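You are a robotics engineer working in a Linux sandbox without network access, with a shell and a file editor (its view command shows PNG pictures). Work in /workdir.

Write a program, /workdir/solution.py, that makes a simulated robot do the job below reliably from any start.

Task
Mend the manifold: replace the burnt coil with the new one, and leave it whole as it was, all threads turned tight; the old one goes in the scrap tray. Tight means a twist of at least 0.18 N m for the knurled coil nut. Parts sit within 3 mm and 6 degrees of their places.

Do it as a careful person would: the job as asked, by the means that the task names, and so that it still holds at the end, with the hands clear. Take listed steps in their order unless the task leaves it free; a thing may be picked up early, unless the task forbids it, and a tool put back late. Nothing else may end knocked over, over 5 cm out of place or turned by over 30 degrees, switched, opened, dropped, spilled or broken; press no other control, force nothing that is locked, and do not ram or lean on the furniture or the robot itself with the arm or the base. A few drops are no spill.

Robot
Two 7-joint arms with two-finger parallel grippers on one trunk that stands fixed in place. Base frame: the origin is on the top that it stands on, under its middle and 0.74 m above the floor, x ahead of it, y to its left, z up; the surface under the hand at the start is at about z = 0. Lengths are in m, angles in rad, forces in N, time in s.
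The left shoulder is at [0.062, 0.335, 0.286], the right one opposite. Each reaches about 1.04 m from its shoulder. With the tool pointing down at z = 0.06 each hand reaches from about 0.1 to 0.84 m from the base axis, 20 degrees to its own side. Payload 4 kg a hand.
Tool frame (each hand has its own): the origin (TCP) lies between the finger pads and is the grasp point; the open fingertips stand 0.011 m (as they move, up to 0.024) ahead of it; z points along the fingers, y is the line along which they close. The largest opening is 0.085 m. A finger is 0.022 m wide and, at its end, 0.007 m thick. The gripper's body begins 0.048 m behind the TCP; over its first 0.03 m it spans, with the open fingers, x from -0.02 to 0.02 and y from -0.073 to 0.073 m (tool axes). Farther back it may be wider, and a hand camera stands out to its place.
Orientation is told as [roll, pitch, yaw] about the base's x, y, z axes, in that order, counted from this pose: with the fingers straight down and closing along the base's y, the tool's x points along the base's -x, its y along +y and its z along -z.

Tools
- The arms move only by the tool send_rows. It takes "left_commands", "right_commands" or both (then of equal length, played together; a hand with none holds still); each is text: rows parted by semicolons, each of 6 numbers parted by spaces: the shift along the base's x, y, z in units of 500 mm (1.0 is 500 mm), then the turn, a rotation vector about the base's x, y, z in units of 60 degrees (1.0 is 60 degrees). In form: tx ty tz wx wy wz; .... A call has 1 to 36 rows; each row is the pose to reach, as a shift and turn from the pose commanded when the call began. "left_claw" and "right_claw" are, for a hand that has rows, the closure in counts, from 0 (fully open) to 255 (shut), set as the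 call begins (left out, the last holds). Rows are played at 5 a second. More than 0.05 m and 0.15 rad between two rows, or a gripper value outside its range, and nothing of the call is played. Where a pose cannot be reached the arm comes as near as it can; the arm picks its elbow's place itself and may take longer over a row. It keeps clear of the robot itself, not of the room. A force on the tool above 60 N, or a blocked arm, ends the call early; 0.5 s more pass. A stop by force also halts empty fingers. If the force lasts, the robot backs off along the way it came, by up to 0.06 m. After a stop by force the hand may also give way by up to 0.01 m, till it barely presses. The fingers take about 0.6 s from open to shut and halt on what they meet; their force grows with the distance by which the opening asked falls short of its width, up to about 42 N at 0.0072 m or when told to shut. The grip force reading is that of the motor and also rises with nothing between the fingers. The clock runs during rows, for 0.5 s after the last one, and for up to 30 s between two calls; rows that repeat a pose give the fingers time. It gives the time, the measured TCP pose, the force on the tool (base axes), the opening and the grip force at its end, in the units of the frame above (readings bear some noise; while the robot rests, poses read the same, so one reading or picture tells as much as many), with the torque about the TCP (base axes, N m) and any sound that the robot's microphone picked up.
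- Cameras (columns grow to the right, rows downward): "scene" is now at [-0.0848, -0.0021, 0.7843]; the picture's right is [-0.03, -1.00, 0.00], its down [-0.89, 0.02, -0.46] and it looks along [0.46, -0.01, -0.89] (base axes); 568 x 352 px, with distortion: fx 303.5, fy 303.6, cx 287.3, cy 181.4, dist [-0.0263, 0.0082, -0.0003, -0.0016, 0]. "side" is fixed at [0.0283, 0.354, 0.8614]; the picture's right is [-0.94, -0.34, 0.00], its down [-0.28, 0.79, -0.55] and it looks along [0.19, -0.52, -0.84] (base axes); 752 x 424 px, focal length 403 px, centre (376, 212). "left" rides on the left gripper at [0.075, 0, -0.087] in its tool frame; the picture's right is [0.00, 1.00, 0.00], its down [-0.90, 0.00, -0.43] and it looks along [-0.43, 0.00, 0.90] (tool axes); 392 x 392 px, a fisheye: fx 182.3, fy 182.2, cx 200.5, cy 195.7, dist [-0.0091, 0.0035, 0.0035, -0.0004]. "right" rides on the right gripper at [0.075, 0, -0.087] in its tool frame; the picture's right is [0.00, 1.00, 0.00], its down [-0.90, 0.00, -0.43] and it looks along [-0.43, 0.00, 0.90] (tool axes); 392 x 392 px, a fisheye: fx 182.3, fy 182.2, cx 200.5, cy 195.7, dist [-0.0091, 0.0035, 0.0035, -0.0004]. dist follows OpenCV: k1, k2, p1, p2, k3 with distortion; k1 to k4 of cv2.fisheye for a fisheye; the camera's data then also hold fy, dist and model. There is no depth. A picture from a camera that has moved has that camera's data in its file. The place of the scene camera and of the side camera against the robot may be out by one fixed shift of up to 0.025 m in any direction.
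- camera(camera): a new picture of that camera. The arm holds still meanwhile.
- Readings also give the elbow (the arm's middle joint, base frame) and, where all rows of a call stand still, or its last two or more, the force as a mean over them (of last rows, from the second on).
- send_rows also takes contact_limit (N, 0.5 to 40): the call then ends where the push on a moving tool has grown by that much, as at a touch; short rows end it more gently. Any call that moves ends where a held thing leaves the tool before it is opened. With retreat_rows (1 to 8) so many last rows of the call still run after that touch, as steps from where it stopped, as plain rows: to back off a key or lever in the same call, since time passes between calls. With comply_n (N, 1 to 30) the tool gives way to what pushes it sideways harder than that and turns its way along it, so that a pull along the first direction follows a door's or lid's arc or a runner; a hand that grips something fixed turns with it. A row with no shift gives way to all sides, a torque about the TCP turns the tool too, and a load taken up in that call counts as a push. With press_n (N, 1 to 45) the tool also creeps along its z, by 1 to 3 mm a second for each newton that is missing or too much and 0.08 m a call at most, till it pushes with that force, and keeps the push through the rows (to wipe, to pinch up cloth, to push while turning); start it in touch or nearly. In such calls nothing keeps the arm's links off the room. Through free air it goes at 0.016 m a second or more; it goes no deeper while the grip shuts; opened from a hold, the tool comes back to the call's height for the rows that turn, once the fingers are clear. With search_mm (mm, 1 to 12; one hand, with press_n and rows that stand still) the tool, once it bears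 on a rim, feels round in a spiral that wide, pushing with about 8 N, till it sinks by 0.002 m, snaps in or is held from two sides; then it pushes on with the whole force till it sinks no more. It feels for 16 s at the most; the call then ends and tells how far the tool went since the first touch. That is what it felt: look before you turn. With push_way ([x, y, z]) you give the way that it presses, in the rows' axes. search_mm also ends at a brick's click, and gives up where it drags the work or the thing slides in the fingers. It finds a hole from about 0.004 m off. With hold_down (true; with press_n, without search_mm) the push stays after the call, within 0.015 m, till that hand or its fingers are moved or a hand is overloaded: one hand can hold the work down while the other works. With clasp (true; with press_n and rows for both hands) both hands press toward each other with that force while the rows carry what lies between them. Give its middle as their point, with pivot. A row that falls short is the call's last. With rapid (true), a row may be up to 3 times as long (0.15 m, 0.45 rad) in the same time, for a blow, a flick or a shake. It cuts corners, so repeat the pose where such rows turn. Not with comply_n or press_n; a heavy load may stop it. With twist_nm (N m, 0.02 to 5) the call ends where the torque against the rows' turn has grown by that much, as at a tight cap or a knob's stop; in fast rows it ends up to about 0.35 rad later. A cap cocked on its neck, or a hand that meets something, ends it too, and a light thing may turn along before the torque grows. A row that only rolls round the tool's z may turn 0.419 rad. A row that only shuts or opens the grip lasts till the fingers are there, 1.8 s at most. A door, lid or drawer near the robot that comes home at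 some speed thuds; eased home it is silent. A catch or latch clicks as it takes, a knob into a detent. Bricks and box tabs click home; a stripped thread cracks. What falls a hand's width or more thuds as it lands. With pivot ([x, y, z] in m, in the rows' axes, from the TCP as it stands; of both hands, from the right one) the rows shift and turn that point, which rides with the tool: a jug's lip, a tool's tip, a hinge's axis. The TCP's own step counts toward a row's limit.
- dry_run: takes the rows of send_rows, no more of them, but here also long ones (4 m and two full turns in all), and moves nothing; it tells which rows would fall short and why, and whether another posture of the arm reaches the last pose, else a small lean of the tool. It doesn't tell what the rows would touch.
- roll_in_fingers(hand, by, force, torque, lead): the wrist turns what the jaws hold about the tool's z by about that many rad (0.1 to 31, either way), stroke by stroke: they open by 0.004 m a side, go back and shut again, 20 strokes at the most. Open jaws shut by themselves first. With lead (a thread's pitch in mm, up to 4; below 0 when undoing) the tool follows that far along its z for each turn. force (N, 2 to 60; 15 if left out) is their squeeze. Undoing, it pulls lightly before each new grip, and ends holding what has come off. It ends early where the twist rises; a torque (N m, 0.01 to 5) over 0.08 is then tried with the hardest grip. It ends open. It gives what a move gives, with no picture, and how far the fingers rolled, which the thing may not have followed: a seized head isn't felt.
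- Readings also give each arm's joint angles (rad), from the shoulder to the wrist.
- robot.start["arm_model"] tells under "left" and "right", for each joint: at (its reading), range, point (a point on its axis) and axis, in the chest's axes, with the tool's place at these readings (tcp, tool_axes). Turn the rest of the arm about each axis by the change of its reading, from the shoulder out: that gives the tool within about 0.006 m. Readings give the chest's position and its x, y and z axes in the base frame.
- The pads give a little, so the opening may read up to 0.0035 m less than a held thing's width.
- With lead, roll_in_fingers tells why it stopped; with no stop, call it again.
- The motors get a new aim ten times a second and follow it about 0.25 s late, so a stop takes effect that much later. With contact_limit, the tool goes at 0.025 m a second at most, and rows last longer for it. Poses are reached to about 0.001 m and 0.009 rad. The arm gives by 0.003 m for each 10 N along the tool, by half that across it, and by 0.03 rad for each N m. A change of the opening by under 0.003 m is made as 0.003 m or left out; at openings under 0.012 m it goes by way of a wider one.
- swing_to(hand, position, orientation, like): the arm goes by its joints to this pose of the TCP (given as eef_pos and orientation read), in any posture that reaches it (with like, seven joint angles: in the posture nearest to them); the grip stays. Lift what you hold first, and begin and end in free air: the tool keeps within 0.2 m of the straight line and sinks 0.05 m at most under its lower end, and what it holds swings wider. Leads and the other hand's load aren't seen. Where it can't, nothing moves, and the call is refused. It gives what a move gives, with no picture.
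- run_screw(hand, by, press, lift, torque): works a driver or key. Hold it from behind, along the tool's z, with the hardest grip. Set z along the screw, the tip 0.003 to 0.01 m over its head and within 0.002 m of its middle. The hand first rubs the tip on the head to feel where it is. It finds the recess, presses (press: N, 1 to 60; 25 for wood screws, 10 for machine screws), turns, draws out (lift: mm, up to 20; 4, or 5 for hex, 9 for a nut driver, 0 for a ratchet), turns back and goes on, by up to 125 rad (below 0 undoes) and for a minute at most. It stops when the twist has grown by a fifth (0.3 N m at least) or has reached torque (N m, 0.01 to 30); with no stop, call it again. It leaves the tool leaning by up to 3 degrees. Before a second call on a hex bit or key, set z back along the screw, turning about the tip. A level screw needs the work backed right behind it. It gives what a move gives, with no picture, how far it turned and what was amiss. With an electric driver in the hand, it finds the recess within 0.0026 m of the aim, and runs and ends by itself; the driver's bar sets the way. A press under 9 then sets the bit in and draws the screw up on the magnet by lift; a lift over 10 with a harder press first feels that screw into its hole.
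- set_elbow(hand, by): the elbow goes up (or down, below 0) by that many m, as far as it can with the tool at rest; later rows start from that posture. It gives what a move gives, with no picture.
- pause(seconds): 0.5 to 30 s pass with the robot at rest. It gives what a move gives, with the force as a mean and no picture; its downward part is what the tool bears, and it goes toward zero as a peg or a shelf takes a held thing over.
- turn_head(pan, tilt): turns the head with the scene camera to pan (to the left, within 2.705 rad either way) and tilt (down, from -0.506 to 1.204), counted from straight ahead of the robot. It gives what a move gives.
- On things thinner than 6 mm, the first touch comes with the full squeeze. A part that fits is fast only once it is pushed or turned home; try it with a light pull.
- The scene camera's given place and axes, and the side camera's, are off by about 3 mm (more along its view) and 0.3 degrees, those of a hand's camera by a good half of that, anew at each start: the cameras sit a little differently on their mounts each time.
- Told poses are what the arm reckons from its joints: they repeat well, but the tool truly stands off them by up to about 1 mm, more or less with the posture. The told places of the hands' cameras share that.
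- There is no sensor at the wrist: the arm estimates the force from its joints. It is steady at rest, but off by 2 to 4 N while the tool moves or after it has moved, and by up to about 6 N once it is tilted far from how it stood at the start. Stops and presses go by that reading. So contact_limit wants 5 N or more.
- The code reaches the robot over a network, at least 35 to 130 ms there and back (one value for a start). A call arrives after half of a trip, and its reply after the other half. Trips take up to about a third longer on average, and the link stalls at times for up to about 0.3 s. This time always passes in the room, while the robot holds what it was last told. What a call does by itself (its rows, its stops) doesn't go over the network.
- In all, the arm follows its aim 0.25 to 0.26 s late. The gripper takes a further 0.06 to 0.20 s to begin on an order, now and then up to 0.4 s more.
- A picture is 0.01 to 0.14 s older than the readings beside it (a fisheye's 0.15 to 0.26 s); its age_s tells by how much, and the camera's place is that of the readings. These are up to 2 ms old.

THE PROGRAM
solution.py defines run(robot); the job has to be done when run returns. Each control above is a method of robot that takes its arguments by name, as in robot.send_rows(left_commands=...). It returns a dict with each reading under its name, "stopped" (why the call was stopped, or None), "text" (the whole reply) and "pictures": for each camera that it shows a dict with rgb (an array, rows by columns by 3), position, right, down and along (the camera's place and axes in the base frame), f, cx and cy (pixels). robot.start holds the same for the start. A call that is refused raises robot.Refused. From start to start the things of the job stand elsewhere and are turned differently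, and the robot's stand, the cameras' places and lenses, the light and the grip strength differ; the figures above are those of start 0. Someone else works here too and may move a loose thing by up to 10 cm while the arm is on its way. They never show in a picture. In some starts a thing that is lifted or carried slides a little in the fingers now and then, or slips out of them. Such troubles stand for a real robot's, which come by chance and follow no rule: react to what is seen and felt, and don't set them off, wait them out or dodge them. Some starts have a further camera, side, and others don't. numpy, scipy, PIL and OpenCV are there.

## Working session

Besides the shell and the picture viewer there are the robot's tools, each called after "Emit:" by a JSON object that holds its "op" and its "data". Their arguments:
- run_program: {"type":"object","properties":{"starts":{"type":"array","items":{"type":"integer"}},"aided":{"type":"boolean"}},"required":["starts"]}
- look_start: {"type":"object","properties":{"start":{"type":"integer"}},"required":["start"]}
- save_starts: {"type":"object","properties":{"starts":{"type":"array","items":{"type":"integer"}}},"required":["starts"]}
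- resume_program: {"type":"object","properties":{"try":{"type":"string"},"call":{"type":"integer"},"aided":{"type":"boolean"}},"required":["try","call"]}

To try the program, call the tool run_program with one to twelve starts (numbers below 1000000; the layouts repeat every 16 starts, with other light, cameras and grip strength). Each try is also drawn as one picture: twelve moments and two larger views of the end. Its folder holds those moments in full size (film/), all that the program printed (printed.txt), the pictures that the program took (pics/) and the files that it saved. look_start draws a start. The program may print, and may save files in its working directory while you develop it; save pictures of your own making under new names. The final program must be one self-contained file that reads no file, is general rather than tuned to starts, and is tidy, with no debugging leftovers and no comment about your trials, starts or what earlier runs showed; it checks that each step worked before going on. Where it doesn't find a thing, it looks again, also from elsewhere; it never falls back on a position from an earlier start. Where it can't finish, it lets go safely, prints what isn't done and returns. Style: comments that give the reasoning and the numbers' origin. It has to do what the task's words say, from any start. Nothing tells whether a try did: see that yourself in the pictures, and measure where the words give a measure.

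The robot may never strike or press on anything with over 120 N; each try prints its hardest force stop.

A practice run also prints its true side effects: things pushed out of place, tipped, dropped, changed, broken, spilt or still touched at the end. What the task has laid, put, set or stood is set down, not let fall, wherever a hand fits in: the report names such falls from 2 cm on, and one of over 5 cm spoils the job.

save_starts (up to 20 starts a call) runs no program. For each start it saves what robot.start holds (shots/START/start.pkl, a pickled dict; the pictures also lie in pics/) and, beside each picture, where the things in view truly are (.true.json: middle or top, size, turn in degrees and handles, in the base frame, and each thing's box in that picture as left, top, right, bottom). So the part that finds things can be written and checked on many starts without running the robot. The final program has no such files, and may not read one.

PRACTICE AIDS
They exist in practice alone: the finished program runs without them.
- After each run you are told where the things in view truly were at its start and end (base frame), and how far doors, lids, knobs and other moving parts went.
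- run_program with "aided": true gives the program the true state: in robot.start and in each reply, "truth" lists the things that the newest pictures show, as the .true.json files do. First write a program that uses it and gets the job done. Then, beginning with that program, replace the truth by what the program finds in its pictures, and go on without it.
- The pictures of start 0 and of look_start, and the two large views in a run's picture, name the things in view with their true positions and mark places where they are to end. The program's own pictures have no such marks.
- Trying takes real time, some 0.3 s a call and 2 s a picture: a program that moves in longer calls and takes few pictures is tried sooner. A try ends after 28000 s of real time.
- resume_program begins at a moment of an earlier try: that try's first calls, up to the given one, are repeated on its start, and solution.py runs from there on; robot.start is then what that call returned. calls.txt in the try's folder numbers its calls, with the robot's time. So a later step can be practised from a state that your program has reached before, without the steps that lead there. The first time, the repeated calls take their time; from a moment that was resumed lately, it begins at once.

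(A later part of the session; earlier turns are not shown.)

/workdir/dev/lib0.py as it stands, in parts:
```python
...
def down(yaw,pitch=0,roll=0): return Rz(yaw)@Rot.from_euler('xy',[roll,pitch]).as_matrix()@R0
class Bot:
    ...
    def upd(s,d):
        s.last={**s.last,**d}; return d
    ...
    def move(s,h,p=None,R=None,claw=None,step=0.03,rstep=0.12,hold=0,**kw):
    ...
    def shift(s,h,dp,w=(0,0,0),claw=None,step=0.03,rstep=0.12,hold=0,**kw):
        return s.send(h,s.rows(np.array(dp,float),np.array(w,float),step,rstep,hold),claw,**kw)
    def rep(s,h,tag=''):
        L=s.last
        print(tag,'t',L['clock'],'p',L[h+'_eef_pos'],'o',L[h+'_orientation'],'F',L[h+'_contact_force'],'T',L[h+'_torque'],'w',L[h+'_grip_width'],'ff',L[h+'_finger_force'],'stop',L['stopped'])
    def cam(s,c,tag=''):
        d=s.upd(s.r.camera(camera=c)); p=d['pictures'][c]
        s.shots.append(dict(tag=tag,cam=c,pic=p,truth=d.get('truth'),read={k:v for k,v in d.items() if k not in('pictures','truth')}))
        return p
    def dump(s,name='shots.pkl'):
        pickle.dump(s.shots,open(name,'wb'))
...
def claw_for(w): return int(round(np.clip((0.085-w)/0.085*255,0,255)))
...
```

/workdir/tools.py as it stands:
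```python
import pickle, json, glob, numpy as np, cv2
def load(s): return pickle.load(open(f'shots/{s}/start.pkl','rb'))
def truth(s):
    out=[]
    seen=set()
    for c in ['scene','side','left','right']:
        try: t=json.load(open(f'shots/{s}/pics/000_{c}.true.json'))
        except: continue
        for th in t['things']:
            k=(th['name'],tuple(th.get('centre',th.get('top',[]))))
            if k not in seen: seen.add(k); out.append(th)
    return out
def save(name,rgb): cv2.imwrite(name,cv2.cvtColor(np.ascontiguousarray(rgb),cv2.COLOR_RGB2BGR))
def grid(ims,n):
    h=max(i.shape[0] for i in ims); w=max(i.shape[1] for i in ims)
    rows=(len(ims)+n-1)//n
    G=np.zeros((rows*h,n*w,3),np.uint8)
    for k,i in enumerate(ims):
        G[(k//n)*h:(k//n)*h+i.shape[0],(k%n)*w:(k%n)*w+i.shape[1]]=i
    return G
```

Emit:
{"op": "run_program", "data": {"starts": [0], "aided": true}}

```text
start 0: the program ran to its end; ended at 65 s after 67 calls; force stops 0; side effects: vb nut1 is still touched; picture: runs/003_start0/film.png
truly, at the start (base frame, m): manifold base middle [0.248, -0.085, 0.052], turned -67.0 degrees; new coil middle [0.092, 0.227, 0.022], turned 87.0 degrees; blue coil middle [0.262, -0.124, 0.06], turned -67.0 degrees; knurled coil nut middle [0.232, -0.046, 0.084], turned -67.0 degrees; drain elbow middle [0.238, -0.043, 0.103], turned -67.0 degrees; knurled coil nut middle [0.264, -0.124, 0.084], turned -67.0 degrees; drain elbow middle [0.27, -0.121, 0.103], turned -67.0 degrees; burnt coil middle [0.23, -0.047, 0.06], turned -67.0 degrees; scrap top [0.221, -0.277, 0.004], turned -95.0 degrees; manifold leaflet middle [0.493, -0.056, 0.133], turned -88.0 degrees; scrap tray middle [0.221, -0.277, 0.015], turned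 -95.0 degrees
truly, at the end (base frame, m): manifold base middle [0.248, -0.085, 0.052], turned -67.0 degrees; new coil middle [0.092, 0.227, 0.022], turned 87.0 degrees; blue coil middle [0.262, -0.124, 0.06], turned -67.0 degrees; knurled coil nut middle [0.232, -0.046, 0.084], turned -45.0 degrees; drain elbow middle [0.219, 0.079, 0.01], turned -67.0 degrees; knurled coil nut middle [0.264, -0.124, 0.084], turned -67.0 degrees; drain elbow middle [0.27, -0.121, 0.103], turned -67.0 degrees; burnt coil middle [0.23, -0.047, 0.06], turned -67.0 degrees; scrap top [0.221, -0.277, 0.004], turned -95.0 degrees; spare coil board middle [0.167, 0.167, 0.004], turned -76.0 degrees; scrap tray middle [0.221, -0.277, 0.015], turned -95.0 degrees; manifold leaflet middle [0.493, -0.056, 0.133], turned -88.0 degrees
ot
open t 46.3 p [0.2128, 0.0764, 0.0245] o [0.0, 0.003, 0.403] F [0.6, 1.1, -0.9] T [-0.05, 0.03, 0.16] w 0.0399 ff 0.1 stop None
at t 53.0 p [0.2317, -0.046, 0.1027] o [0.003, -0.004, 0.406] F [0.5, 0.9, 2.1] T [-0.18, 0.05, 0.1] w 0.0502 ff 0.0 stop None
grip t 55.1 p [0.2324, -0.046, 0.1025] o [0.002, -0.005, 0.406] F [0.9, 2.3, 0.0] T [-0.27, -0.16, 0.09] w 0.0261 ff 41.9 stop None
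turn t 56.3 p [0.2324, -0.0459, 0.1025] o [0.0, -0.002, 0.452] F [2.1, 3.5, 1.8] T [-0.21, 0.0, 0.11] w 0.0261 ff 41.8 stop None
turn t 57.5 p [0.2324, -0.0459, 0.1025] o [0.0, -0.002, 0.504] F [1.8, 2.4, 0.9] T [-0.02, 0.07, 0.05] w 0.0261 ff 41.7 stop None
turn t 58.7 p [0.2324, -0.0458, 0.1025] o [-0.003, 0.0, 0.555] F [1.9, 3.8, 1.4] T [-0.2, 0.09, 0.09] w 0.0261 ff 41.2 stop None
turn t 59.9 p [0.2323, -0.0458, 0.1025] o [-0.002, -0.002, 0.602] F [0.2, 4.3, 1.1] T [-0.36, -0.21, 0.16] w 0.0261 ff 41.8 stop None
turn t 61.0 p [0.2324, -0.0457, 0.1025] o [-0.003, 0.004, 0.651] F [0.2, 3.4, 2.3] T [-0.22, -0.21, 0.14] w 0.0261 ff 41.8 stop None
turn t 62.2 p [0.2323, -0.0458, 0.1025] o [-0.002, -0.002, 0.7] F [1.7, 6.2, 1.0] T [-0.42, 0.1, 0.16] w 0.0261 ff 42.3 stop None
turn t 63.4 p [0.2322, -0.0458, 0.1025] o [-0.004, -0.002, 0.754] F [0.3, 4.3, 2.5] T [-0.2, -0.15, 0.28] w 0.0261 ff 41.2 stop None
turn t 64.6 p [0.2323, -0.0457, 0.1025] o [-0.003, 0.0, 0.798] F [0.7, 4.9, 0.5] T [-0.42, -0.24, 0.31] w 0.0261 ff 41.8 stop None
clock: 64.6
left_eef_pos: [0.2323, -0.0457, 0.1025]
left_orientation: [-0.003, 0.0, 0.798]
left_contact_force: [0.7, 4.9, 0.5]
left_mean force: [0.65, 4.87, 0.64]
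left_torque: [-0.42, -0.24, 0.31]
left_grip_width: 0.0261
left_finger_force: 41.8
left_joint angles: [0.99, 0.532, -0.209, 1.911, 0.162, 0.712, 1.051]
left_elbow: [0.181, 0.1562, 0.649]
right_eef_pos: [0.4554, -0.4309, 0.2789]
right_orientation: [0.001, 0.0, 0.0]
right_contact_force: [0.0, -0.1, 0.0]
right_mean force: [-0.07, -0.01, 0.04]
right_torque: [0.02, -0.02, 0.0]
right_grip_width: 0.0851
right_finger_force: 0.1
right_joint angles: [0.473, 0.367, 1.014, 1.663, -0.325, 1.293, -2.541]
right_elbow: [0.203, -0.2659, 0.6771]
left joints allow a turn about the tool's z of: [2.967, -5.061]
chest position: [0.0, -0.0001, 0.2859]
chest axes: [[1.0, 0.0, 0.0], [0.0, 1.0, 0.0], [0.0, 0.0, 1.0]]
head pan, tilt: [-0.028, 1.091]
[('manifold base', [0.248, -0.085, 0.052], -67.0, 0), ('knurled coil nut', [0.232, -0.046, 0.084], -45.0, 0), ('knurled coil nut', [0.264, -0.124, 0.084], -67.0, 0)]
```

```bash
cd /workdir; grep -v -E '^(right_|chest|head|left_(eef|ori|cont|torq|grip|fing|joint|elb)|clock)' runs/003_start0/printed.txt | cut -c1-220 | head -80; python3 - <<'EOF'
from tools import *; from cam import *
S=pickle.load(open('runs/003_start0/shots.pkl','rb'))
ims=[gam(cv2.resize(s['pic']['rgb'][::-1,::-1][60:260,90:290],None,fx=2,fy=2,interpolation=cv2.INTER_CUBIC),0.7) for s in S if s['tag']!='claw']
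save('v/show.png',grid(ims,4))
EOF
```

```text
[ 0.23174669 -0.04607311  0.        ] 0.4014257279586957
above t 4.3 p [0.2315, -0.046, 0.17] o [0.007, 0.0, 0.403] F [0.1, 0.7, 1.3] T [-0.31, -0.14, 0.22] w 0.0396 ff 0.0 stop None
claw 75 t 5.9 p [0.2316, -0.0459, 0.1702] o [-0.002, 0.003, 0.402] F [0.5, -0.2, -1.4] T [-0.16, -0.05, 0.2] w 0.0607 ff 0.0 stop None
claw 135 t 7.8 p [0.2316, -0.0459, 0.1701] o [-0.002, 0.003, 0.402] F [0.5, -0.3, -1.4] T [-0.16, -0.05, 0.21] w 0.0396 ff 0.0 stop None
claw 165 t 9.4 p [0.2316, -0.0459, 0.1701] o [-0.002, 0.003, 0.402] F [0.4, -0.2, -1.5] T [-0.17, -0.06, 0.21] w 0.0297 ff 0.0 stop None
claw 195 t 11.1 p [0.2316, -0.0459, 0.1701] o [-0.002, 0.003, 0.402] F [0.5, -0.3, -1.3] T [-0.16, -0.05, 0.21] w 0.0195 ff 0.2 stop None
claw 225 t 12.9 p [0.2316, -0.0459, 0.1701] o [-0.002, 0.003, 0.402] F [0.5, -0.2, -1.3] T [-0.17, -0.03, 0.21] w 0.0096 ff 0.1 stop None
claw 255 t 14.6 p [0.2317, -0.0459, 0.1701] o [-0.002, 0.003, 0.402] F [0.5, -0.2, -1.4] T [-0.18, -0.04, 0.21] w 0.0 ff 33.3 stop None
claw 135 t 16.4 p [0.2316, -0.0459, 0.1701] o [-0.002, 0.003, 0.402] F [0.6, -0.2, -1.6] T [-0.17, -0.03, 0.22] w 0.0399 ff 0.1 stop None
at t 19.5 p [0.2318, -0.046, 0.1178] o [-0.001, 0.003, 0.403] F [-0.8, -0.1, 1.0] T [-0.13, -0.21, 0.15] w 0.0399 ff 0.1 stop None
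grip t 21.5 p [0.2318, -0.046, 0.1177] o [-0.001, 0.003, 0.403] F [-0.5, -0.4, 1.1] T [-0.14, -0.19, 0.14] w 0.0158 ff 42.0 stop None
left_mean force: [-0.53, -0.26, 1.13]
left joints allow a turn about the tool's z of: [2.618, -5.411]
pull t 22.8 p [0.2318, -0.046, 0.1177] o [-0.001, 0.003, 0.403] F [-0.1, -1.1, -4.7] T [-0.17, -0.21, 0.14] w 0.0158 ff 41.3 stop None
[('manifold base', [0.248, -0.085, 0.052], -67.0, 0), ('drain elbow', [0.238, -0.043, 0.103], -67.0, 0), ('drain elbow', [0.27, -0.121, 0.103], -67.0, 0)]
pull t 24.0 p [0.2318, -0.0462, 0.1206] o [-0.001, 0.003, 0.403] F [-0.8, 2.4, -0.2] T [-0.38, -0.25, 0.14] w 0.0158 ff 42.1 stop None
left_mean force: [-0.58, 2.43, 0.41]
left joints allow a turn about the tool's z of: [2.618, -5.411]
heard: pop
[('manifold base', [0.248, -0.085, 0.052], -67.0, 0), ('drain elbow', [0.238, -0.044, 0.106], -67.0, 0), ('drain elbow', [0.27, -0.121, 0.103], -67.0, 0)]
pull t 25.2 p [0.2317, -0.0459, 0.1225] o [-0.001, 0.003, 0.403] F [-0.4, 1.7, 1.2] T [-0.31, -0.16, 0.23] w 0.0158 ff 41.6 stop None
[('manifold base', [0.248, -0.085, 0.052], -67.0, 0), ('drain elbow', [0.238, -0.043, 0.108], -67.0, 0), ('drain elbow', [0.27, -0.121, 0.103], -67.0, 0)]
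pull t 26.3 p [0.2318, -0.046, 0.1234] o [-0.001, 0.003, 0.403] F [-0.3, 0.7, 0.3] T [-0.16, -0.1, 0.22] w 0.0158 ff 41.4 stop None
[('manifold base', [0.248, -0.085, 0.052], -67.0, 0), ('drain elbow', [0.238, -0.043, 0.109], -67.0, 0), ('drain elbow', [0.27, -0.121, 0.103], -67.0, 0)]
pull t 27.5 p [0.2318, -0.0462, 0.1255] o [-0.001, 0.003, 0.403] F [-1.2, 0.7, 0.5] T [-0.15, -0.27, 0.16] w 0.0158 ff 42.0 stop None
[('manifold base', [0.248, -0.085, 0.052], -67.0, 0), ('drain elbow', [0.238, -0.043, 0.111], -67.0, 0), ('drain elbow', [0.27, -0.121, 0.103], -67.0, 0)]
pull t 28.7 p [0.2317, -0.046, 0.1275] o [-0.001, 0.003, 0.403] F [-1.3, 2.1, 1.8] T [-0.39, -0.23, 0.12] w 0.0158 ff 41.6 stop None
[('manifold base', [0.248, -0.085, 0.052], -67.0, 0), ('drain elbow', [0.238, -0.043, 0.113], -67.0, 0), ('drain elbow', [0.27, -0.121, 0.103], -67.0, 0)]
pull t 29.9 p [0.2318, -0.0461, 0.1284] o [-0.001, 0.003, 0.403] F [0.3, 0.7, -1.2] T [-0.23, 0.02, 0.11] w 0.0158 ff 41.9 stop None
[('manifold base', [0.248, -0.085, 0.052], -67.0, 0), ('drain elbow', [0.238, -0.043, 0.114], -67.0, 0), ('drain elbow', [0.27, -0.121, 0.103], -67.0, 0)]
pull t 31.1 p [0.2316, -0.0457, 0.1302] o [-0.001, 0.003, 0.403] F [0.7, 1.3, -1.6] T [-0.37, 0.06, 0.15] w 0.0158 ff 41.9 stop None
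[('manifold base', [0.248, -0.085, 0.052], -67.0, 0), ('drain elbow', [0.238, -0.043, 0.116], -67.0, 0), ('drain elbow', [0.27, -0.121, 0.103], -67.0, 0)]
pull t 32.2 p [0.2317, -0.046, 0.1311] o [-0.001, 0.003, 0.403] F [1.6, -0.1, -2.1] T [-0.17, 0.23, 0.13] w 0.0158 ff 42.6 stop None
[('manifold base', [0.248, -0.085, 0.052], -67.0, 0), ('drain elbow', [0.238, -0.043, 0.117], -67.0, 0), ('drain elbow', [0.27, -0.121, 0.103], -67.0, 0)]
pull t 33.4 p [0.2315, -0.0461, 0.1329] o [-0.001, 0.003, 0.403] F [1.4, 0.8, 0.5] T [-0.21, 0.1, 0.18] w 0.0158 ff 41.8 stop None
[('manifold base', [0.248, -0.085, 0.052], -67.0, 0), ('drain elbow', [0.238, -0.043, 0.118], -67.0, 0), ('drain elbow', [0.27, -0.121, 0.103], -67.0, 0)]
pull t 34.6 p [0.2316, -0.046, 0.1339] o [-0.001, 0.003, 0.403] F [-0.2, 1.0, 0.3] T [-0.26, -0.03, 0.17] w 0.0158 ff 41.7 stop None
[('manifold base', [0.248, -0.085, 0.052], -67.0, 0), ('drain elbow', [0.238, -0.043, 0.119], -67.0, 0), ('drain elbow', [0.27, -0.121, 0.103], -67.0, 0)]
pull t 35.8 p [0.2314, -0.0458, 0.1365] o [-0.001, 0.003, 0.403] F [-1.9, 1.6, -0.4] T [-0.41, -0.25, 0.08] w 0.0158 ff 41.7 stop None
[('manifold base', [0.248, -0.085, 0.052], -67.0, 0), ('drain elbow', [0.238, -0.043, 0.122], -67.0, 0), ('drain elbow', [0.27, -0.121, 0.103], -67.0, 0)]
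pull t 36.9 p [0.2315, -0.0459, 0.1372] o [-0.001, 0.003, 0.403] F [-1.9, 0.3, -0.3] T [-0.21, -0.22, 0.12] w 0.0158 ff 42.0 stop None
[('manifold base', [0.248, -0.085, 0.052], -67.0, 0), ('drain elbow', [0.238, -0.043, 0.123], -67.0, 0), ('drain elbow', [0.27, -0.121, 0.103], -67.0, 0)]
pull t 38.1 p [0.2313, -0.0466, 0.1393] o [-0.001, 0.003, 0.403] F [1.2, -1.9, -0.7] T [0.13, 0.26, 0.06] w 0.0158 ff 41.8 stop None
[('manifold base', [0.248, -0.085, 0.052], -67.0, 0), ('drain elbow', [0.237, -0.044, 0.125], -67.0, 0), ('drain elbow', [0.27, -0.121, 0.103], -67.0, 0)]
up t 39.0 p [0.2314, -0.0462, 0.1688] o [-0.001, 0.003, 0.405] F [-0.3, 0.8, 0.1] T [-0.21, -0.09, 0.15] w 0.0158 ff 41.6 stop None
low t 42.2 p [0.2124, 0.0763, 0.0394] o [-0.001, 0.003, 0.403] F [-0.4, 2.1, -1.0] T [-0.25, -0.1, 0.25] w 0.0158 ff 41.5 stop None
touch t 44.4 p [0.2127, 0.0764, 0.0246] o [0.0, 0.003, 0.403] F [0.3, 1.2, -0.2] T [-0.05, 0.04, 0.16] w 0.0158 ff 41.6 stop stopped in row 8 (left hand): the force on the tool changed by as much as was asked; the comman
left joints allow a turn about the tool's z of: [2.618, -6.109]
stopped in row 8 (left hand): the force on the tool changed by as much as was asked; the commanded pose now lies on the row's line, as far along as the tool got
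open t 46.3 p [0.2128, 0.0764, 0.0245] o [0.0, 0.003, 0.403] F [0.6, 1.1, -0.9] T [-0.05, 0.03, 0.16] w 0.0399 ff 0.1 stop None
at t 53.0 p [0.2317, -0.046, 0.1027] o [0.003, -0.004, 0.406] F [0.5, 0.9, 2.1] T [-0.18, 0.05, 0.1] w 0.0502 ff 0.0 stop None
grip t 55.1 p [0.2324, -0.046, 0.1025] o [0.002, -0.005, 0.406] F [0.9, 2.3, 0.0] T [-0.27, -0.16, 0.09] w 0.0261 ff 41.9 stop None
turn t 56.3 p [0.2324, -0.0459, 0.1025] o [0.0, -0.002, 0.452] F [2.1, 3.5, 1.8] T [-0.21, 0.0, 0.11] w 0.0261 ff 41.8 stop None
turn t 57.5 p [0.2324, -0.0459, 0.1025] o [0.0, -0.002, 0.504] F [1.8, 2.4, 0.9] T [-0.02, 0.07, 0.05] w 0.0261 ff 41.7 stop None
turn t 58.7 p [0.2324, -0.0458, 0.1025] o [-0.003, 0.0, 0.555] F [1.9, 3.8, 1.4] T [-0.2, 0.09, 0.09] w 0.0261 ff 41.2 stop None
turn t 59.9 p [0.2323, -0.0458, 0.1025] o [-0.002, -0.002, 0.602] F [0.2, 4.3, 1.1] T [-0.36, -0.21, 0.16] w 0.0261 ff 41.8 stop None
turn t 61.0 p [0.2324, -0.0457, 0.1025] o [-0.003, 0.004, 0.651] F [0.2, 3.4, 2.3] T [-0.22, -0.21, 0.14] w 0.0261 ff 41.8 stop None
turn t 62.2 p [0.2323, -0.0458, 0.1025] o [-0.002, -0.002, 0.7] F [1.7, 6.2, 1.0] T [-0.42, 0.1, 0.16] w 0.0261 ff 42.3 stop None
turn t 63.4 p [0.2322, -0.0458, 0.1025] o [-0.004, -0.002, 0.754] F [0.3, 4.3, 2.5] T [-0.2, -0.15, 0.28] w 0.0261 ff 41.2 stop None
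turn t 64.6 p [0.2323, -0.0457, 0.1025] o [-0.003, 0.0, 0.798] F [0.7, 4.9, 0.5] T [-0.42, -0.24, 0.31] w 0.0261 ff 41.8 stop None
left_mean force: [0.65, 4.87, 0.64]
left joints allow a turn about the tool's z of: [2.967, -5.061]
[('manifold base', [0.248, -0.085, 0.052], -67.0, 0), ('knurled coil nut', [0.232, -0.046, 0.084], -45.0, 0), ('knurled coil nut', [0.264, -0.124, 0.084], -67.0, 0)]
```

View /workdir/v/show.png

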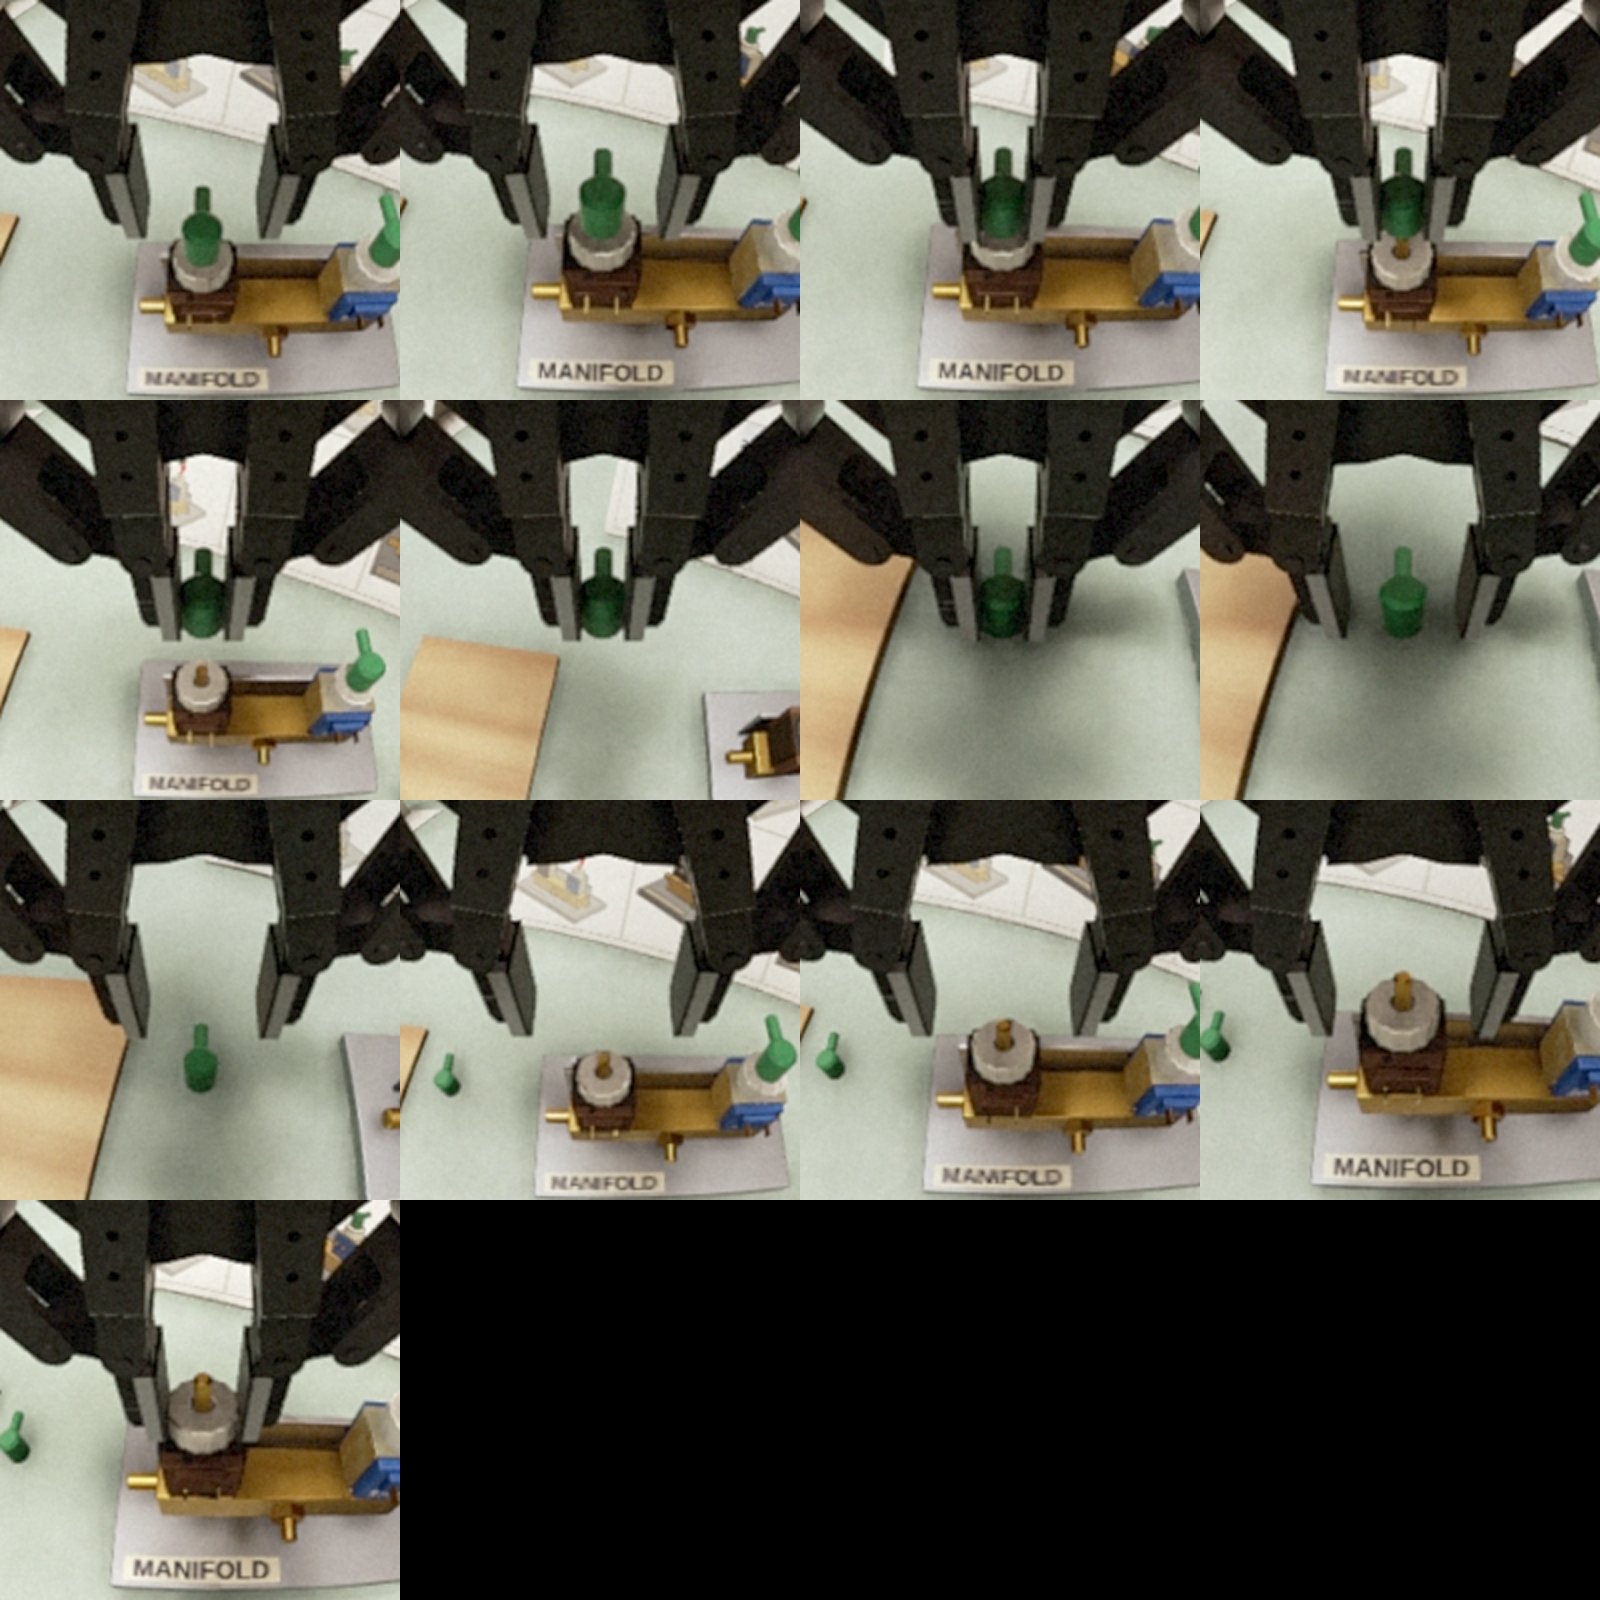

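```bash
cd /workdir; tail -15 runs/003_start0/calls.txt; cat >> dev/lib0.py <<'EOF'
def extra(d):
    skip=('clock','left_','right_','chest','head pan')
    return ' | '.join(l for l in d['text'].split('\n') if not l.startswith(skip))
def tr(d,*names): return [(t['name'][:6],t['centre'],t['yaw'],t['tilt']) for t in d.get('truth',[]) if any(t['name'].startswith(n) for n in names)]
EOF
cat > dev/p3.py <<'EOF'
def run(robot):
    b=Bot(robot); h='left'
    s=np.array([0.2322,-0.046,0]); yaw=0.4014
    ex=np.array([np.sin(yaw),-np.cos(yaw),0]); ey=np.array([np.cos(yaw),np.sin(yaw),0])
    for k in range(10):
        d=b.upd(robot.roll_in_fingers(hand=h,by=-3.14,lead=-1.0,force=15)); b.rep(h,'roll'); print(extra(d)); b.cam(h,'roll'); print(tr(b.last,'knurl','manifold b'))
        if b.last[h+'_finger_force']>5: break
    b.dump()
EOF
cat dev/lib0.py dev/p3.py > solution.py
```

```text
53 51.0 s send_rows
54 51.1 s camera
55 52.2 s send_rows
56 53.0 s send_rows
57 53.1 s camera
58 55.1 s send_rows
59 55.1 s camera
60 56.3 s send_rows
61 57.5 s send_rows
62 58.7 s send_rows
63 59.9 s send_rows
64 61.0 s send_rows
65 62.2 s send_rows
66 63.4 s send_rows
67 64.6 s send_rows
```

Emit:
{"op": "resume_program", "data": {"try": "runs/003_start0", "call": 59, "aided": true}}

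```text
start 0: the program ran to its end; ended at 281 s after 20 calls; force stops 0; side effects: none; picture: runs/004_start0/film.png
truly, at the start (base frame, m): manifold base middle [0.248, -0.085, 0.052], turned -67.0 degrees; new coil middle [0.092, 0.227, 0.022], turned 87.0 degrees; blue coil middle [0.262, -0.124, 0.06], turned -67.0 degrees; knurled coil nut middle [0.232, -0.046, 0.084], turned -67.0 degrees; drain elbow middle [0.238, -0.043, 0.103], turned -67.0 degrees; knurled coil nut middle [0.264, -0.124, 0.084], turned -67.0 degrees; drain elbow middle [0.27, -0.121, 0.103], turned -67.0 degrees; burnt coil middle [0.23, -0.047, 0.06], turned -67.0 degrees; scrap top [0.221, -0.277, 0.004], turned -95.0 degrees; manifold leaflet middle [0.493, -0.056, 0.133], turned -88.0 degrees; scrap tray middle [0.221, -0.277, 0.015], turned -95.0 degrees
truly, at the end (base frame, m): manifold base middle [0.248, -0.085, 0.052], turned -67.0 degrees; new coil middle [0.092, 0.227, 0.022], turned 87.0 degrees; blue coil middle [0.262, -0.124, 0.06], turned -67.0 degrees; knurled coil nut middle [0.232, -0.046, 0.09], turned -70.0 degrees; drain elbow middle [0.219, 0.079, 0.01], turned -67.0 degrees; knurled coil nut middle [0.264, -0.124, 0.084], turned -67.0 degrees; drain elbow middle [0.27, -0.121, 0.103], turned -67.0 degrees; burnt coil middle [0.23, -0.047, 0.06], turned -67.0 degrees; scrap top [0.221, -0.277, 0.004], turned -95.0 degrees; spare coil board middle [0.167, 0.167, 0.004], turned -76.0 degrees; scrap tray middle [0.221, -0.277, 0.015], turned -95.0 degrees; manifold leaflet middle [0.493, -0.056, 0.133], turned -88.0 degrees
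e', [0.264, -0.124, 0.084], -67.0, 0)]
roll t 114.6 p [0.2325, -0.0455, 0.1052] o [0.014, -0.01, -2.731] F [0.4, 2.0, 0.2] T [-0.3, -0.2, -0.02] w 0.0389 ff 0.1 stop None
fingers rolled: -3.142 | strokes: 3
[('manifo', [0.248, -0.085, 0.052], -67.0, 0), ('knurle', [0.232, -0.046, 0.085], 112.0, 0), ('knurle', [0.264, -0.124, 0.084], -67.0, 0)]
roll t 138.2 p [0.2317, -0.0456, 0.1061] o [0.019, -0.012, -2.728] F [-1.2, 1.5, 0.5] T [-0.22, -0.34, 0.2] w 0.0389 ff 0.0 stop None
fingers rolled: -3.142 | strokes: 3
[('manifo', [0.248, -0.085, 0.052], -67.0, 0), ('knurle', [0.232, -0.046, 0.086], -68.0, 0), ('knurle', [0.264, -0.124, 0.084], -67.0, 0)]
roll t 161.8 p [0.2319, -0.0455, 0.1072] o [0.028, -0.01, -2.732] F [-1.1, 0.9, 1.6] T [-0.4, -0.18, 0.18] w 0.0389 ff 0.1 stop None
fingers rolled: -3.142 | strokes: 3
[('manifo', [0.248, -0.085, 0.052], -67.0, 0), ('knurle', [0.232, -0.046, 0.087], 112.0, 0), ('knurle', [0.264, -0.124, 0.084], -67.0, 0)]
roll t 185.7 p [0.2314, -0.0455, 0.108] o [0.033, -0.01, -2.723] F [2.4, 1.0, 0.8] T [-0.19, 0.29, 0.21] w 0.0389 ff 0.0 stop None
fingers rolled: -3.142 | strokes: 3
[('manifo', [0.248, -0.085, 0.052], -67.0, 0), ('knurle', [0.232, -0.046, 0.087], -68.0, 0), ('knurle', [0.264, -0.124, 0.084], -67.0, 0)]
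roll t 209.3 p [0.2313, -0.0453, 0.109] o [0.037, -0.009, -2.716] F [-1.3, 2.2, 0.5] T [-0.4, -0.25, 0.14] w 0.0389 ff 0.1 stop None
fingers rolled: -3.142 | strokes: 3
[('manifo', [0.248, -0.085, 0.052], -67.0, 0), ('knurle', [0.232, -0.046, 0.088], 112.0, 0), ('knurle', [0.264, -0.124, 0.084], -67.0, 0)]
roll t 233.2 p [0.2314, -0.0454, 0.11] o [0.037, -0.011, -2.712] F [-1.3, 1.9, 1.2] T [-0.3, -0.32, 0.15] w 0.0389 ff 0.1 stop None
fingers rolled: -3.142 | strokes: 3
[('manifo', [0.248, -0.085, 0.052], -67.0, 0), ('knurle', [0.232, -0.046, 0.088], -69.0, 0), ('knurle', [0.264, -0.124, 0.084], -67.0, 0)]
roll t 257.1 p [0.2319, -0.0451, 0.1102] o [0.04, -0.011, -2.712] F [0.9, 2.8, 1.7] T [-0.42, -0.06, 0.13] w 0.0389 ff 0.0 stop None
fingers rolled: -3.142 | strokes: 3
[('manifo', [0.248, -0.085, 0.052], -67.0, 0), ('knurle', [0.232, -0.046, 0.089], 110.0, 0), ('knurle', [0.264, -0.124, 0.084], -67.0, 0)]
roll t 280.7 p [0.2312, -0.0455, 0.1109] o [0.04, -0.007, -2.705] F [-1.3, 0.4, 0.9] T [-0.16, -0.37, 0.28] w 0.0389 ff 0.0 stop None
fingers rolled: -3.142 | strokes: 3
[('manifo', [0.248, -0.085, 0.052], -67.0, 0), ('knurle', [0.232, -0.046, 0.09], -70.0, 0), ('knurle', [0.264, -0.124, 0.084], -67.0, 0)]
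```

```bash
cd /workdir; head -8 runs/004_start0/printed.txt | cut -c1-200; tail -5 runs/004_start0/calls.txt; cat > dev/p4.py <<'EOF'
def run(robot):
    b=Bot(robot); h='left'
    s=np.array([0.2320,-0.046,0]); yaw=0.4014
    ex=np.array([np.sin(yaw),-np.cos(yaw),0]); ey=np.array([np.cos(yaw),np.sin(yaw),0])
    z=0.109
    b.move(h,s+Z*z,down(yaw-np.pi)); b.rep(h)
    for k in range(8):
        b.move(h,s+Z*z,down(yaw-np.pi)); b.rep(h,'back'); 
        b.shift(h,[0,0,0],claw=claw_for(0.024),hold=3); b.rep(h,'grip')
        d=b.shift(h,[0,0,0.0007],w=[0,0,np.pi],rstep=0.3); b.rep(h,'turned'); print(extra(d))
        d=b.shift(h,[0,0,0.003],step=0.001,hold=2); b.rep(h,'pulled'); print(extra(d))
        b.cam(h,'roll'); print(tr(b.last,'knurl','manifold b'))
        if b.last[h+'_contact_force'][2]>-4: break
        d=b.shift(h,[0,0,-0.002])
        b.shift(h,[0,0,0],claw=claw_for(0.036),hold=2)
        z+=0.0006
        b.move(h,s+Z*z,down(yaw)); 
        d=b.shift(h,[0,0,0],w=[0,0,-np.pi],rstep=0.3)
    d=b.shift(h,[0,0,0.03],step=0.002,contact_limit=8); b.rep(h,'lift'); print(extra(d)); b.cam(h,'lift'); print(tr(b.last,'knurl','manifold b'))
    b.dump()
EOF
cat dev/lib0.py dev/p4.py > solution.py
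```

```text
roll t 66.6 p [0.2313, -0.0462, 0.1032] o [0.0, -0.003, -2.739] F [0.4, 1.1, 0.6] T [-0.15, -0.06, 0.23] w 0.0389 ff 0.0 stop None
fingers rolled: -3.142 | strokes: 2
[('manifo', [0.248, -0.085, 0.052], -67.0, 0), ('knurle', [0.232, -0.046, 0.084], 112.0, 0), ('knurle', [0.264, -0.124, 0.084], -67.0, 0)]
roll t 90.6 p [0.2318, -0.0459, 0.1042] o [0.002, -0.009, -2.735] F [-0.1, 1.3, 0.9] T [-0.37, -0.11, 0.27] w 0.0389 ff 0.1 stop None
fingers rolled: -3.142 | strokes: 3
[('manifo', [0.248, -0.085, 0.052], -67.0, 0), ('knurle', [0.232, -0.046, 0.085], -68.0, 0), ('knurle', [0.264, -0.124, 0.084], -67.0, 0)]
roll t 114.6 p [0.2325, -0.0455, 0.1052] o [0.014, -0.01, -2.731] F [0.4, 2.0, 0.2] T [-0.3, -0.2, -0.02] w 0.0389 ff 0.1 stop None
fingers rolled: -3.142 | strokes: 3
75 233.3 s camera
76 257.1 s roll_in_fingers
77 257.1 s camera
78 280.7 s roll_in_fingers
79 280.8 s camera
```

Emit:
{"op": "resume_program", "data": {"try": "runs/004_start0", "call": 79, "aided": true}}

```text
start 0: the program ran to its end; ended at 319 s after 26 calls; force stops 0; side effects: vb nut1 is still touched; picture: runs/005_start0/film.png
truly, at the start (base frame, m): manifold base middle [0.248, -0.085, 0.052], turned -67.0 degrees; new coil middle [0.092, 0.227, 0.022], turned 87.0 degrees; blue coil middle [0.262, -0.124, 0.06], turned -67.0 degrees; knurled coil nut middle [0.232, -0.046, 0.084], turned -67.0 degrees; drain elbow middle [0.238, -0.043, 0.103], turned -67.0 degrees; knurled coil nut middle [0.264, -0.124, 0.084], turned -67.0 degrees; drain elbow middle [0.27, -0.121, 0.103], turned -67.0 degrees; burnt coil middle [0.23, -0.047, 0.06], turned -67.0 degrees; scrap top [0.221, -0.277, 0.004], turned -95.0 degrees; manifold leaflet middle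 [0.493, -0.056, 0.133], turned -88.0 degrees; scrap tray middle [0.221, -0.277, 0.015], turned -95.0 degrees
truly, at the end (base frame, m): manifold base middle [0.248, -0.085, 0.052], turned -67.0 degrees; new coil middle [0.092, 0.227, 0.022], turned 87.0 degrees; blue coil middle [0.262, -0.124, 0.06], turned -67.0 degrees; knurled coil nut middle [0.233, -0.046, 0.096], turned -24.0 degrees; drain elbow middle [0.219, 0.079, 0.01], turned -67.0 degrees; knurled coil nut middle [0.264, -0.124, 0.084], turned -67.0 degrees; drain elbow middle [0.27, -0.121, 0.103], turned -67.0 degrees; burnt coil middle [0.23, -0.047, 0.06], turned -67.0 degrees; scrap top [0.221, -0.277, 0.004], turned -95.0 degrees; spare coil board middle [0.167, 0.167, 0.004], turned -76.0 degrees; scrap tray middle [0.221, -0.277, 0.015], turned -95.0 degrees; manifold leaflet middle [0.493, -0.056, 0.133], turned -88.0 degrees
'manifo', [0.248, -0.085, 0.052], -67.0, 0), ('knurle', [0.232, -0.046, 0.09], 64.0, 0), ('knurle', [0.264, -0.124, 0.084], -67.0, 0)]
back t 297.1 p [0.2325, -0.0456, 0.11] o [0.002, -0.005, -2.732] F [-0.6, 0.7, 0.1] T [-0.31, -0.08, 0.18] w 0.036 ff 0.1 stop None
grip t 299.1 p [0.2323, -0.0455, 0.1103] o [0.002, -0.005, -2.733] F [-0.6, 0.0, 0.2] T [-0.25, -0.1, 0.18] w 0.0257 ff 19.6 stop None
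turned t 301.8 p [0.2312, -0.0456, 0.111] o [-0.002, -0.002, -0.386] F [-3.3, 1.9, 2.6] T [-0.18, -0.31, 0.1] w 0.0251 ff 19.6 stop None
left hand out of reach, approached as far as the arm can: row 9 (row 9: the arm would meet the robot's body; short by 0.0 m and 0.227 rad) | left joints allow a turn about the tool's z of: [6.283, 0.0]
pulled t 303.4 p [0.2313, -0.0456, 0.111] o [-0.002, -0.002, -0.391] F [-3.4, 0.2, -5.4] T [-0.23, -0.28, 0.11] w 0.0251 ff 19.2 stop None
left joints allow a turn about the tool's z of: [6.283, 0.0]
[('manifo', [0.248, -0.085, 0.052], -67.0, 0), ('knurle', [0.232, -0.046, 0.091], -160.0, 0), ('knurle', [0.264, -0.124, 0.084], -67.0, 0)]
back t 311.5 p [0.2325, -0.046, 0.1109] o [-0.003, 0.0, -2.735] F [1.5, 2.0, 0.8] T [-0.35, -0.01, 0.16] w 0.0363 ff 0.1 stop None
grip t 313.3 p [0.2327, -0.0455, 0.1099] o [0.0, -0.002, -2.735] F [2.3, 0.5, 0.9] T [-0.08, 0.05, 0.09] w 0.0261 ff 20.1 stop None
turned t 315.9 p [0.2312, -0.0461, 0.1112] o [0.002, -0.002, -0.361] F [-3.4, 2.6, 1.6] T [-0.14, -0.19, -0.01] w 0.0261 ff 20.0 stop None
left hand out of reach, approached as far as the arm can: row 9 (row 9: the arm would meet the robot's body; short by 0.0 m and 0.192 rad) | left joints allow a turn about the tool's z of: [6.283, 0.0]
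pulled t 317.5 p [0.2322, -0.0462, 0.1136] o [-0.002, -0.003, -0.363] F [-0.3, 2.1, -0.1] T [-0.42, 0.21, 0.04] w 0.0261 ff 19.2 stop None
left joints allow a turn about the tool's z of: [6.283, 0.0]
[('manifo', [0.248, -0.085, 0.052], -67.0, 0), ('knurle', [0.233, -0.047, 0.094], -24.0, 0), ('knurle', [0.264, -0.124, 0.084], -67.0, 0)]
lift t 318.8 p [0.2324, -0.0456, 0.1148] o [0.0, -0.005, -0.363] F [-0.6, 2.1, -1.0] T [-0.38, -0.03, 0.08] w 0.0261 ff 19.5 stop None
left hand out of reach, approached as far as the arm can: row 3 (row 3: the arm would meet the robot's body; short by 0.004 m and 0.0 rad) | left joints allow a turn about the tool's z of: [6.283, 0.0]
[('manifo', [0.248, -0.085, 0.052], -67.0, 0), ('knurle', [0.233, -0.046, 0.096], -24.0, 0), ('knurle', [0.264, -0.124, 0.084], -67.0, 0)]
```

```bash
cd /workdir; cut -c1-260 runs/005_start0/printed.txt | head; python3 - <<'EOF'
import pickle
for r in ('003','004','005'):
  for s in pickle.load(open(f'runs/{r}_start0/shots.pkl','rb'))[-10:]:
    R=s['read']; print(r,s['tag'],R['left_orientation'],R['left_joint angles'],R['left_elbow'])
EOF
```

```text
 t 281.6 p [0.2322, -0.0459, 0.1092] o [0.003, 0.0, -2.741] F [0.7, 2.5, 0.5] T [-0.38, 0.03, 0.21] w 0.0389 ff 0.0 stop None
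back t 282.3 p [0.232, -0.0458, 0.1093] o [-0.005, 0.003, -2.742] F [0.0, 1.9, 0.9] T [-0.27, -0.14, 0.26] w 0.0389 ff 0.0 stop None
grip t 284.3 p [0.2321, -0.0459, 0.1092] o [-0.003, 0.003, -2.742] F [0.0, 1.9, 1.2] T [-0.29, -0.16, 0.26] w 0.0261 ff 20.0 stop None
turned t 287.0 p [0.2317, -0.0457, 0.1096] o [-0.004, 0.004, -0.381] F [-0.7, 3.0, -0.8] T [-0.02, -0.28, 0.28] w 0.0261 ff 20.1 stop None
left hand out of reach, approached as far as the arm can: row 9 (row 9: the arm would meet the robot's body; short by 0.0 m and 0.209 rad) | left joints allow a turn about the tool's z of: [6.283, 0.0]
pulled t 288.6 p [0.2317, -0.0456, 0.1096] o [-0.007, 0.002, -0.387] F [-0.1, 0.1, -6.8] T [-0.09, -0.27, 0.3] w 0.0261 ff 20.1 stop None
left joints allow a turn about the tool's z of: [6.283, 0.0]
[('manifo', [0.248, -0.085, 0.052], -67.0, 0), ('knurle', [0.232, -0.046, 0.09], 64.0, 0), ('knurle', [0.264, -0.124, 0.084], -67.0, 0)]
back t 297.1 p [0.2325, -0.0456, 0.11] o [0.002, -0.005, -2.732] F [-0.6, 0.7, 0.1] T [-0.31, -0.08, 0.18] w 0.036 ff 0.1 stop None
grip t 299.1 p [0.2323, -0.0455, 0.1103] o [0.002, -0.005, -2.733] F [-0.6, 0.0, 0.2] T [-0.25, -0.1, 0.18] w 0.0257 ff 19.6 stop NoneTraceback (most recent call last):
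  File "<stdin>", line 4, in <module>
KeyError: 'left_orientation'
```

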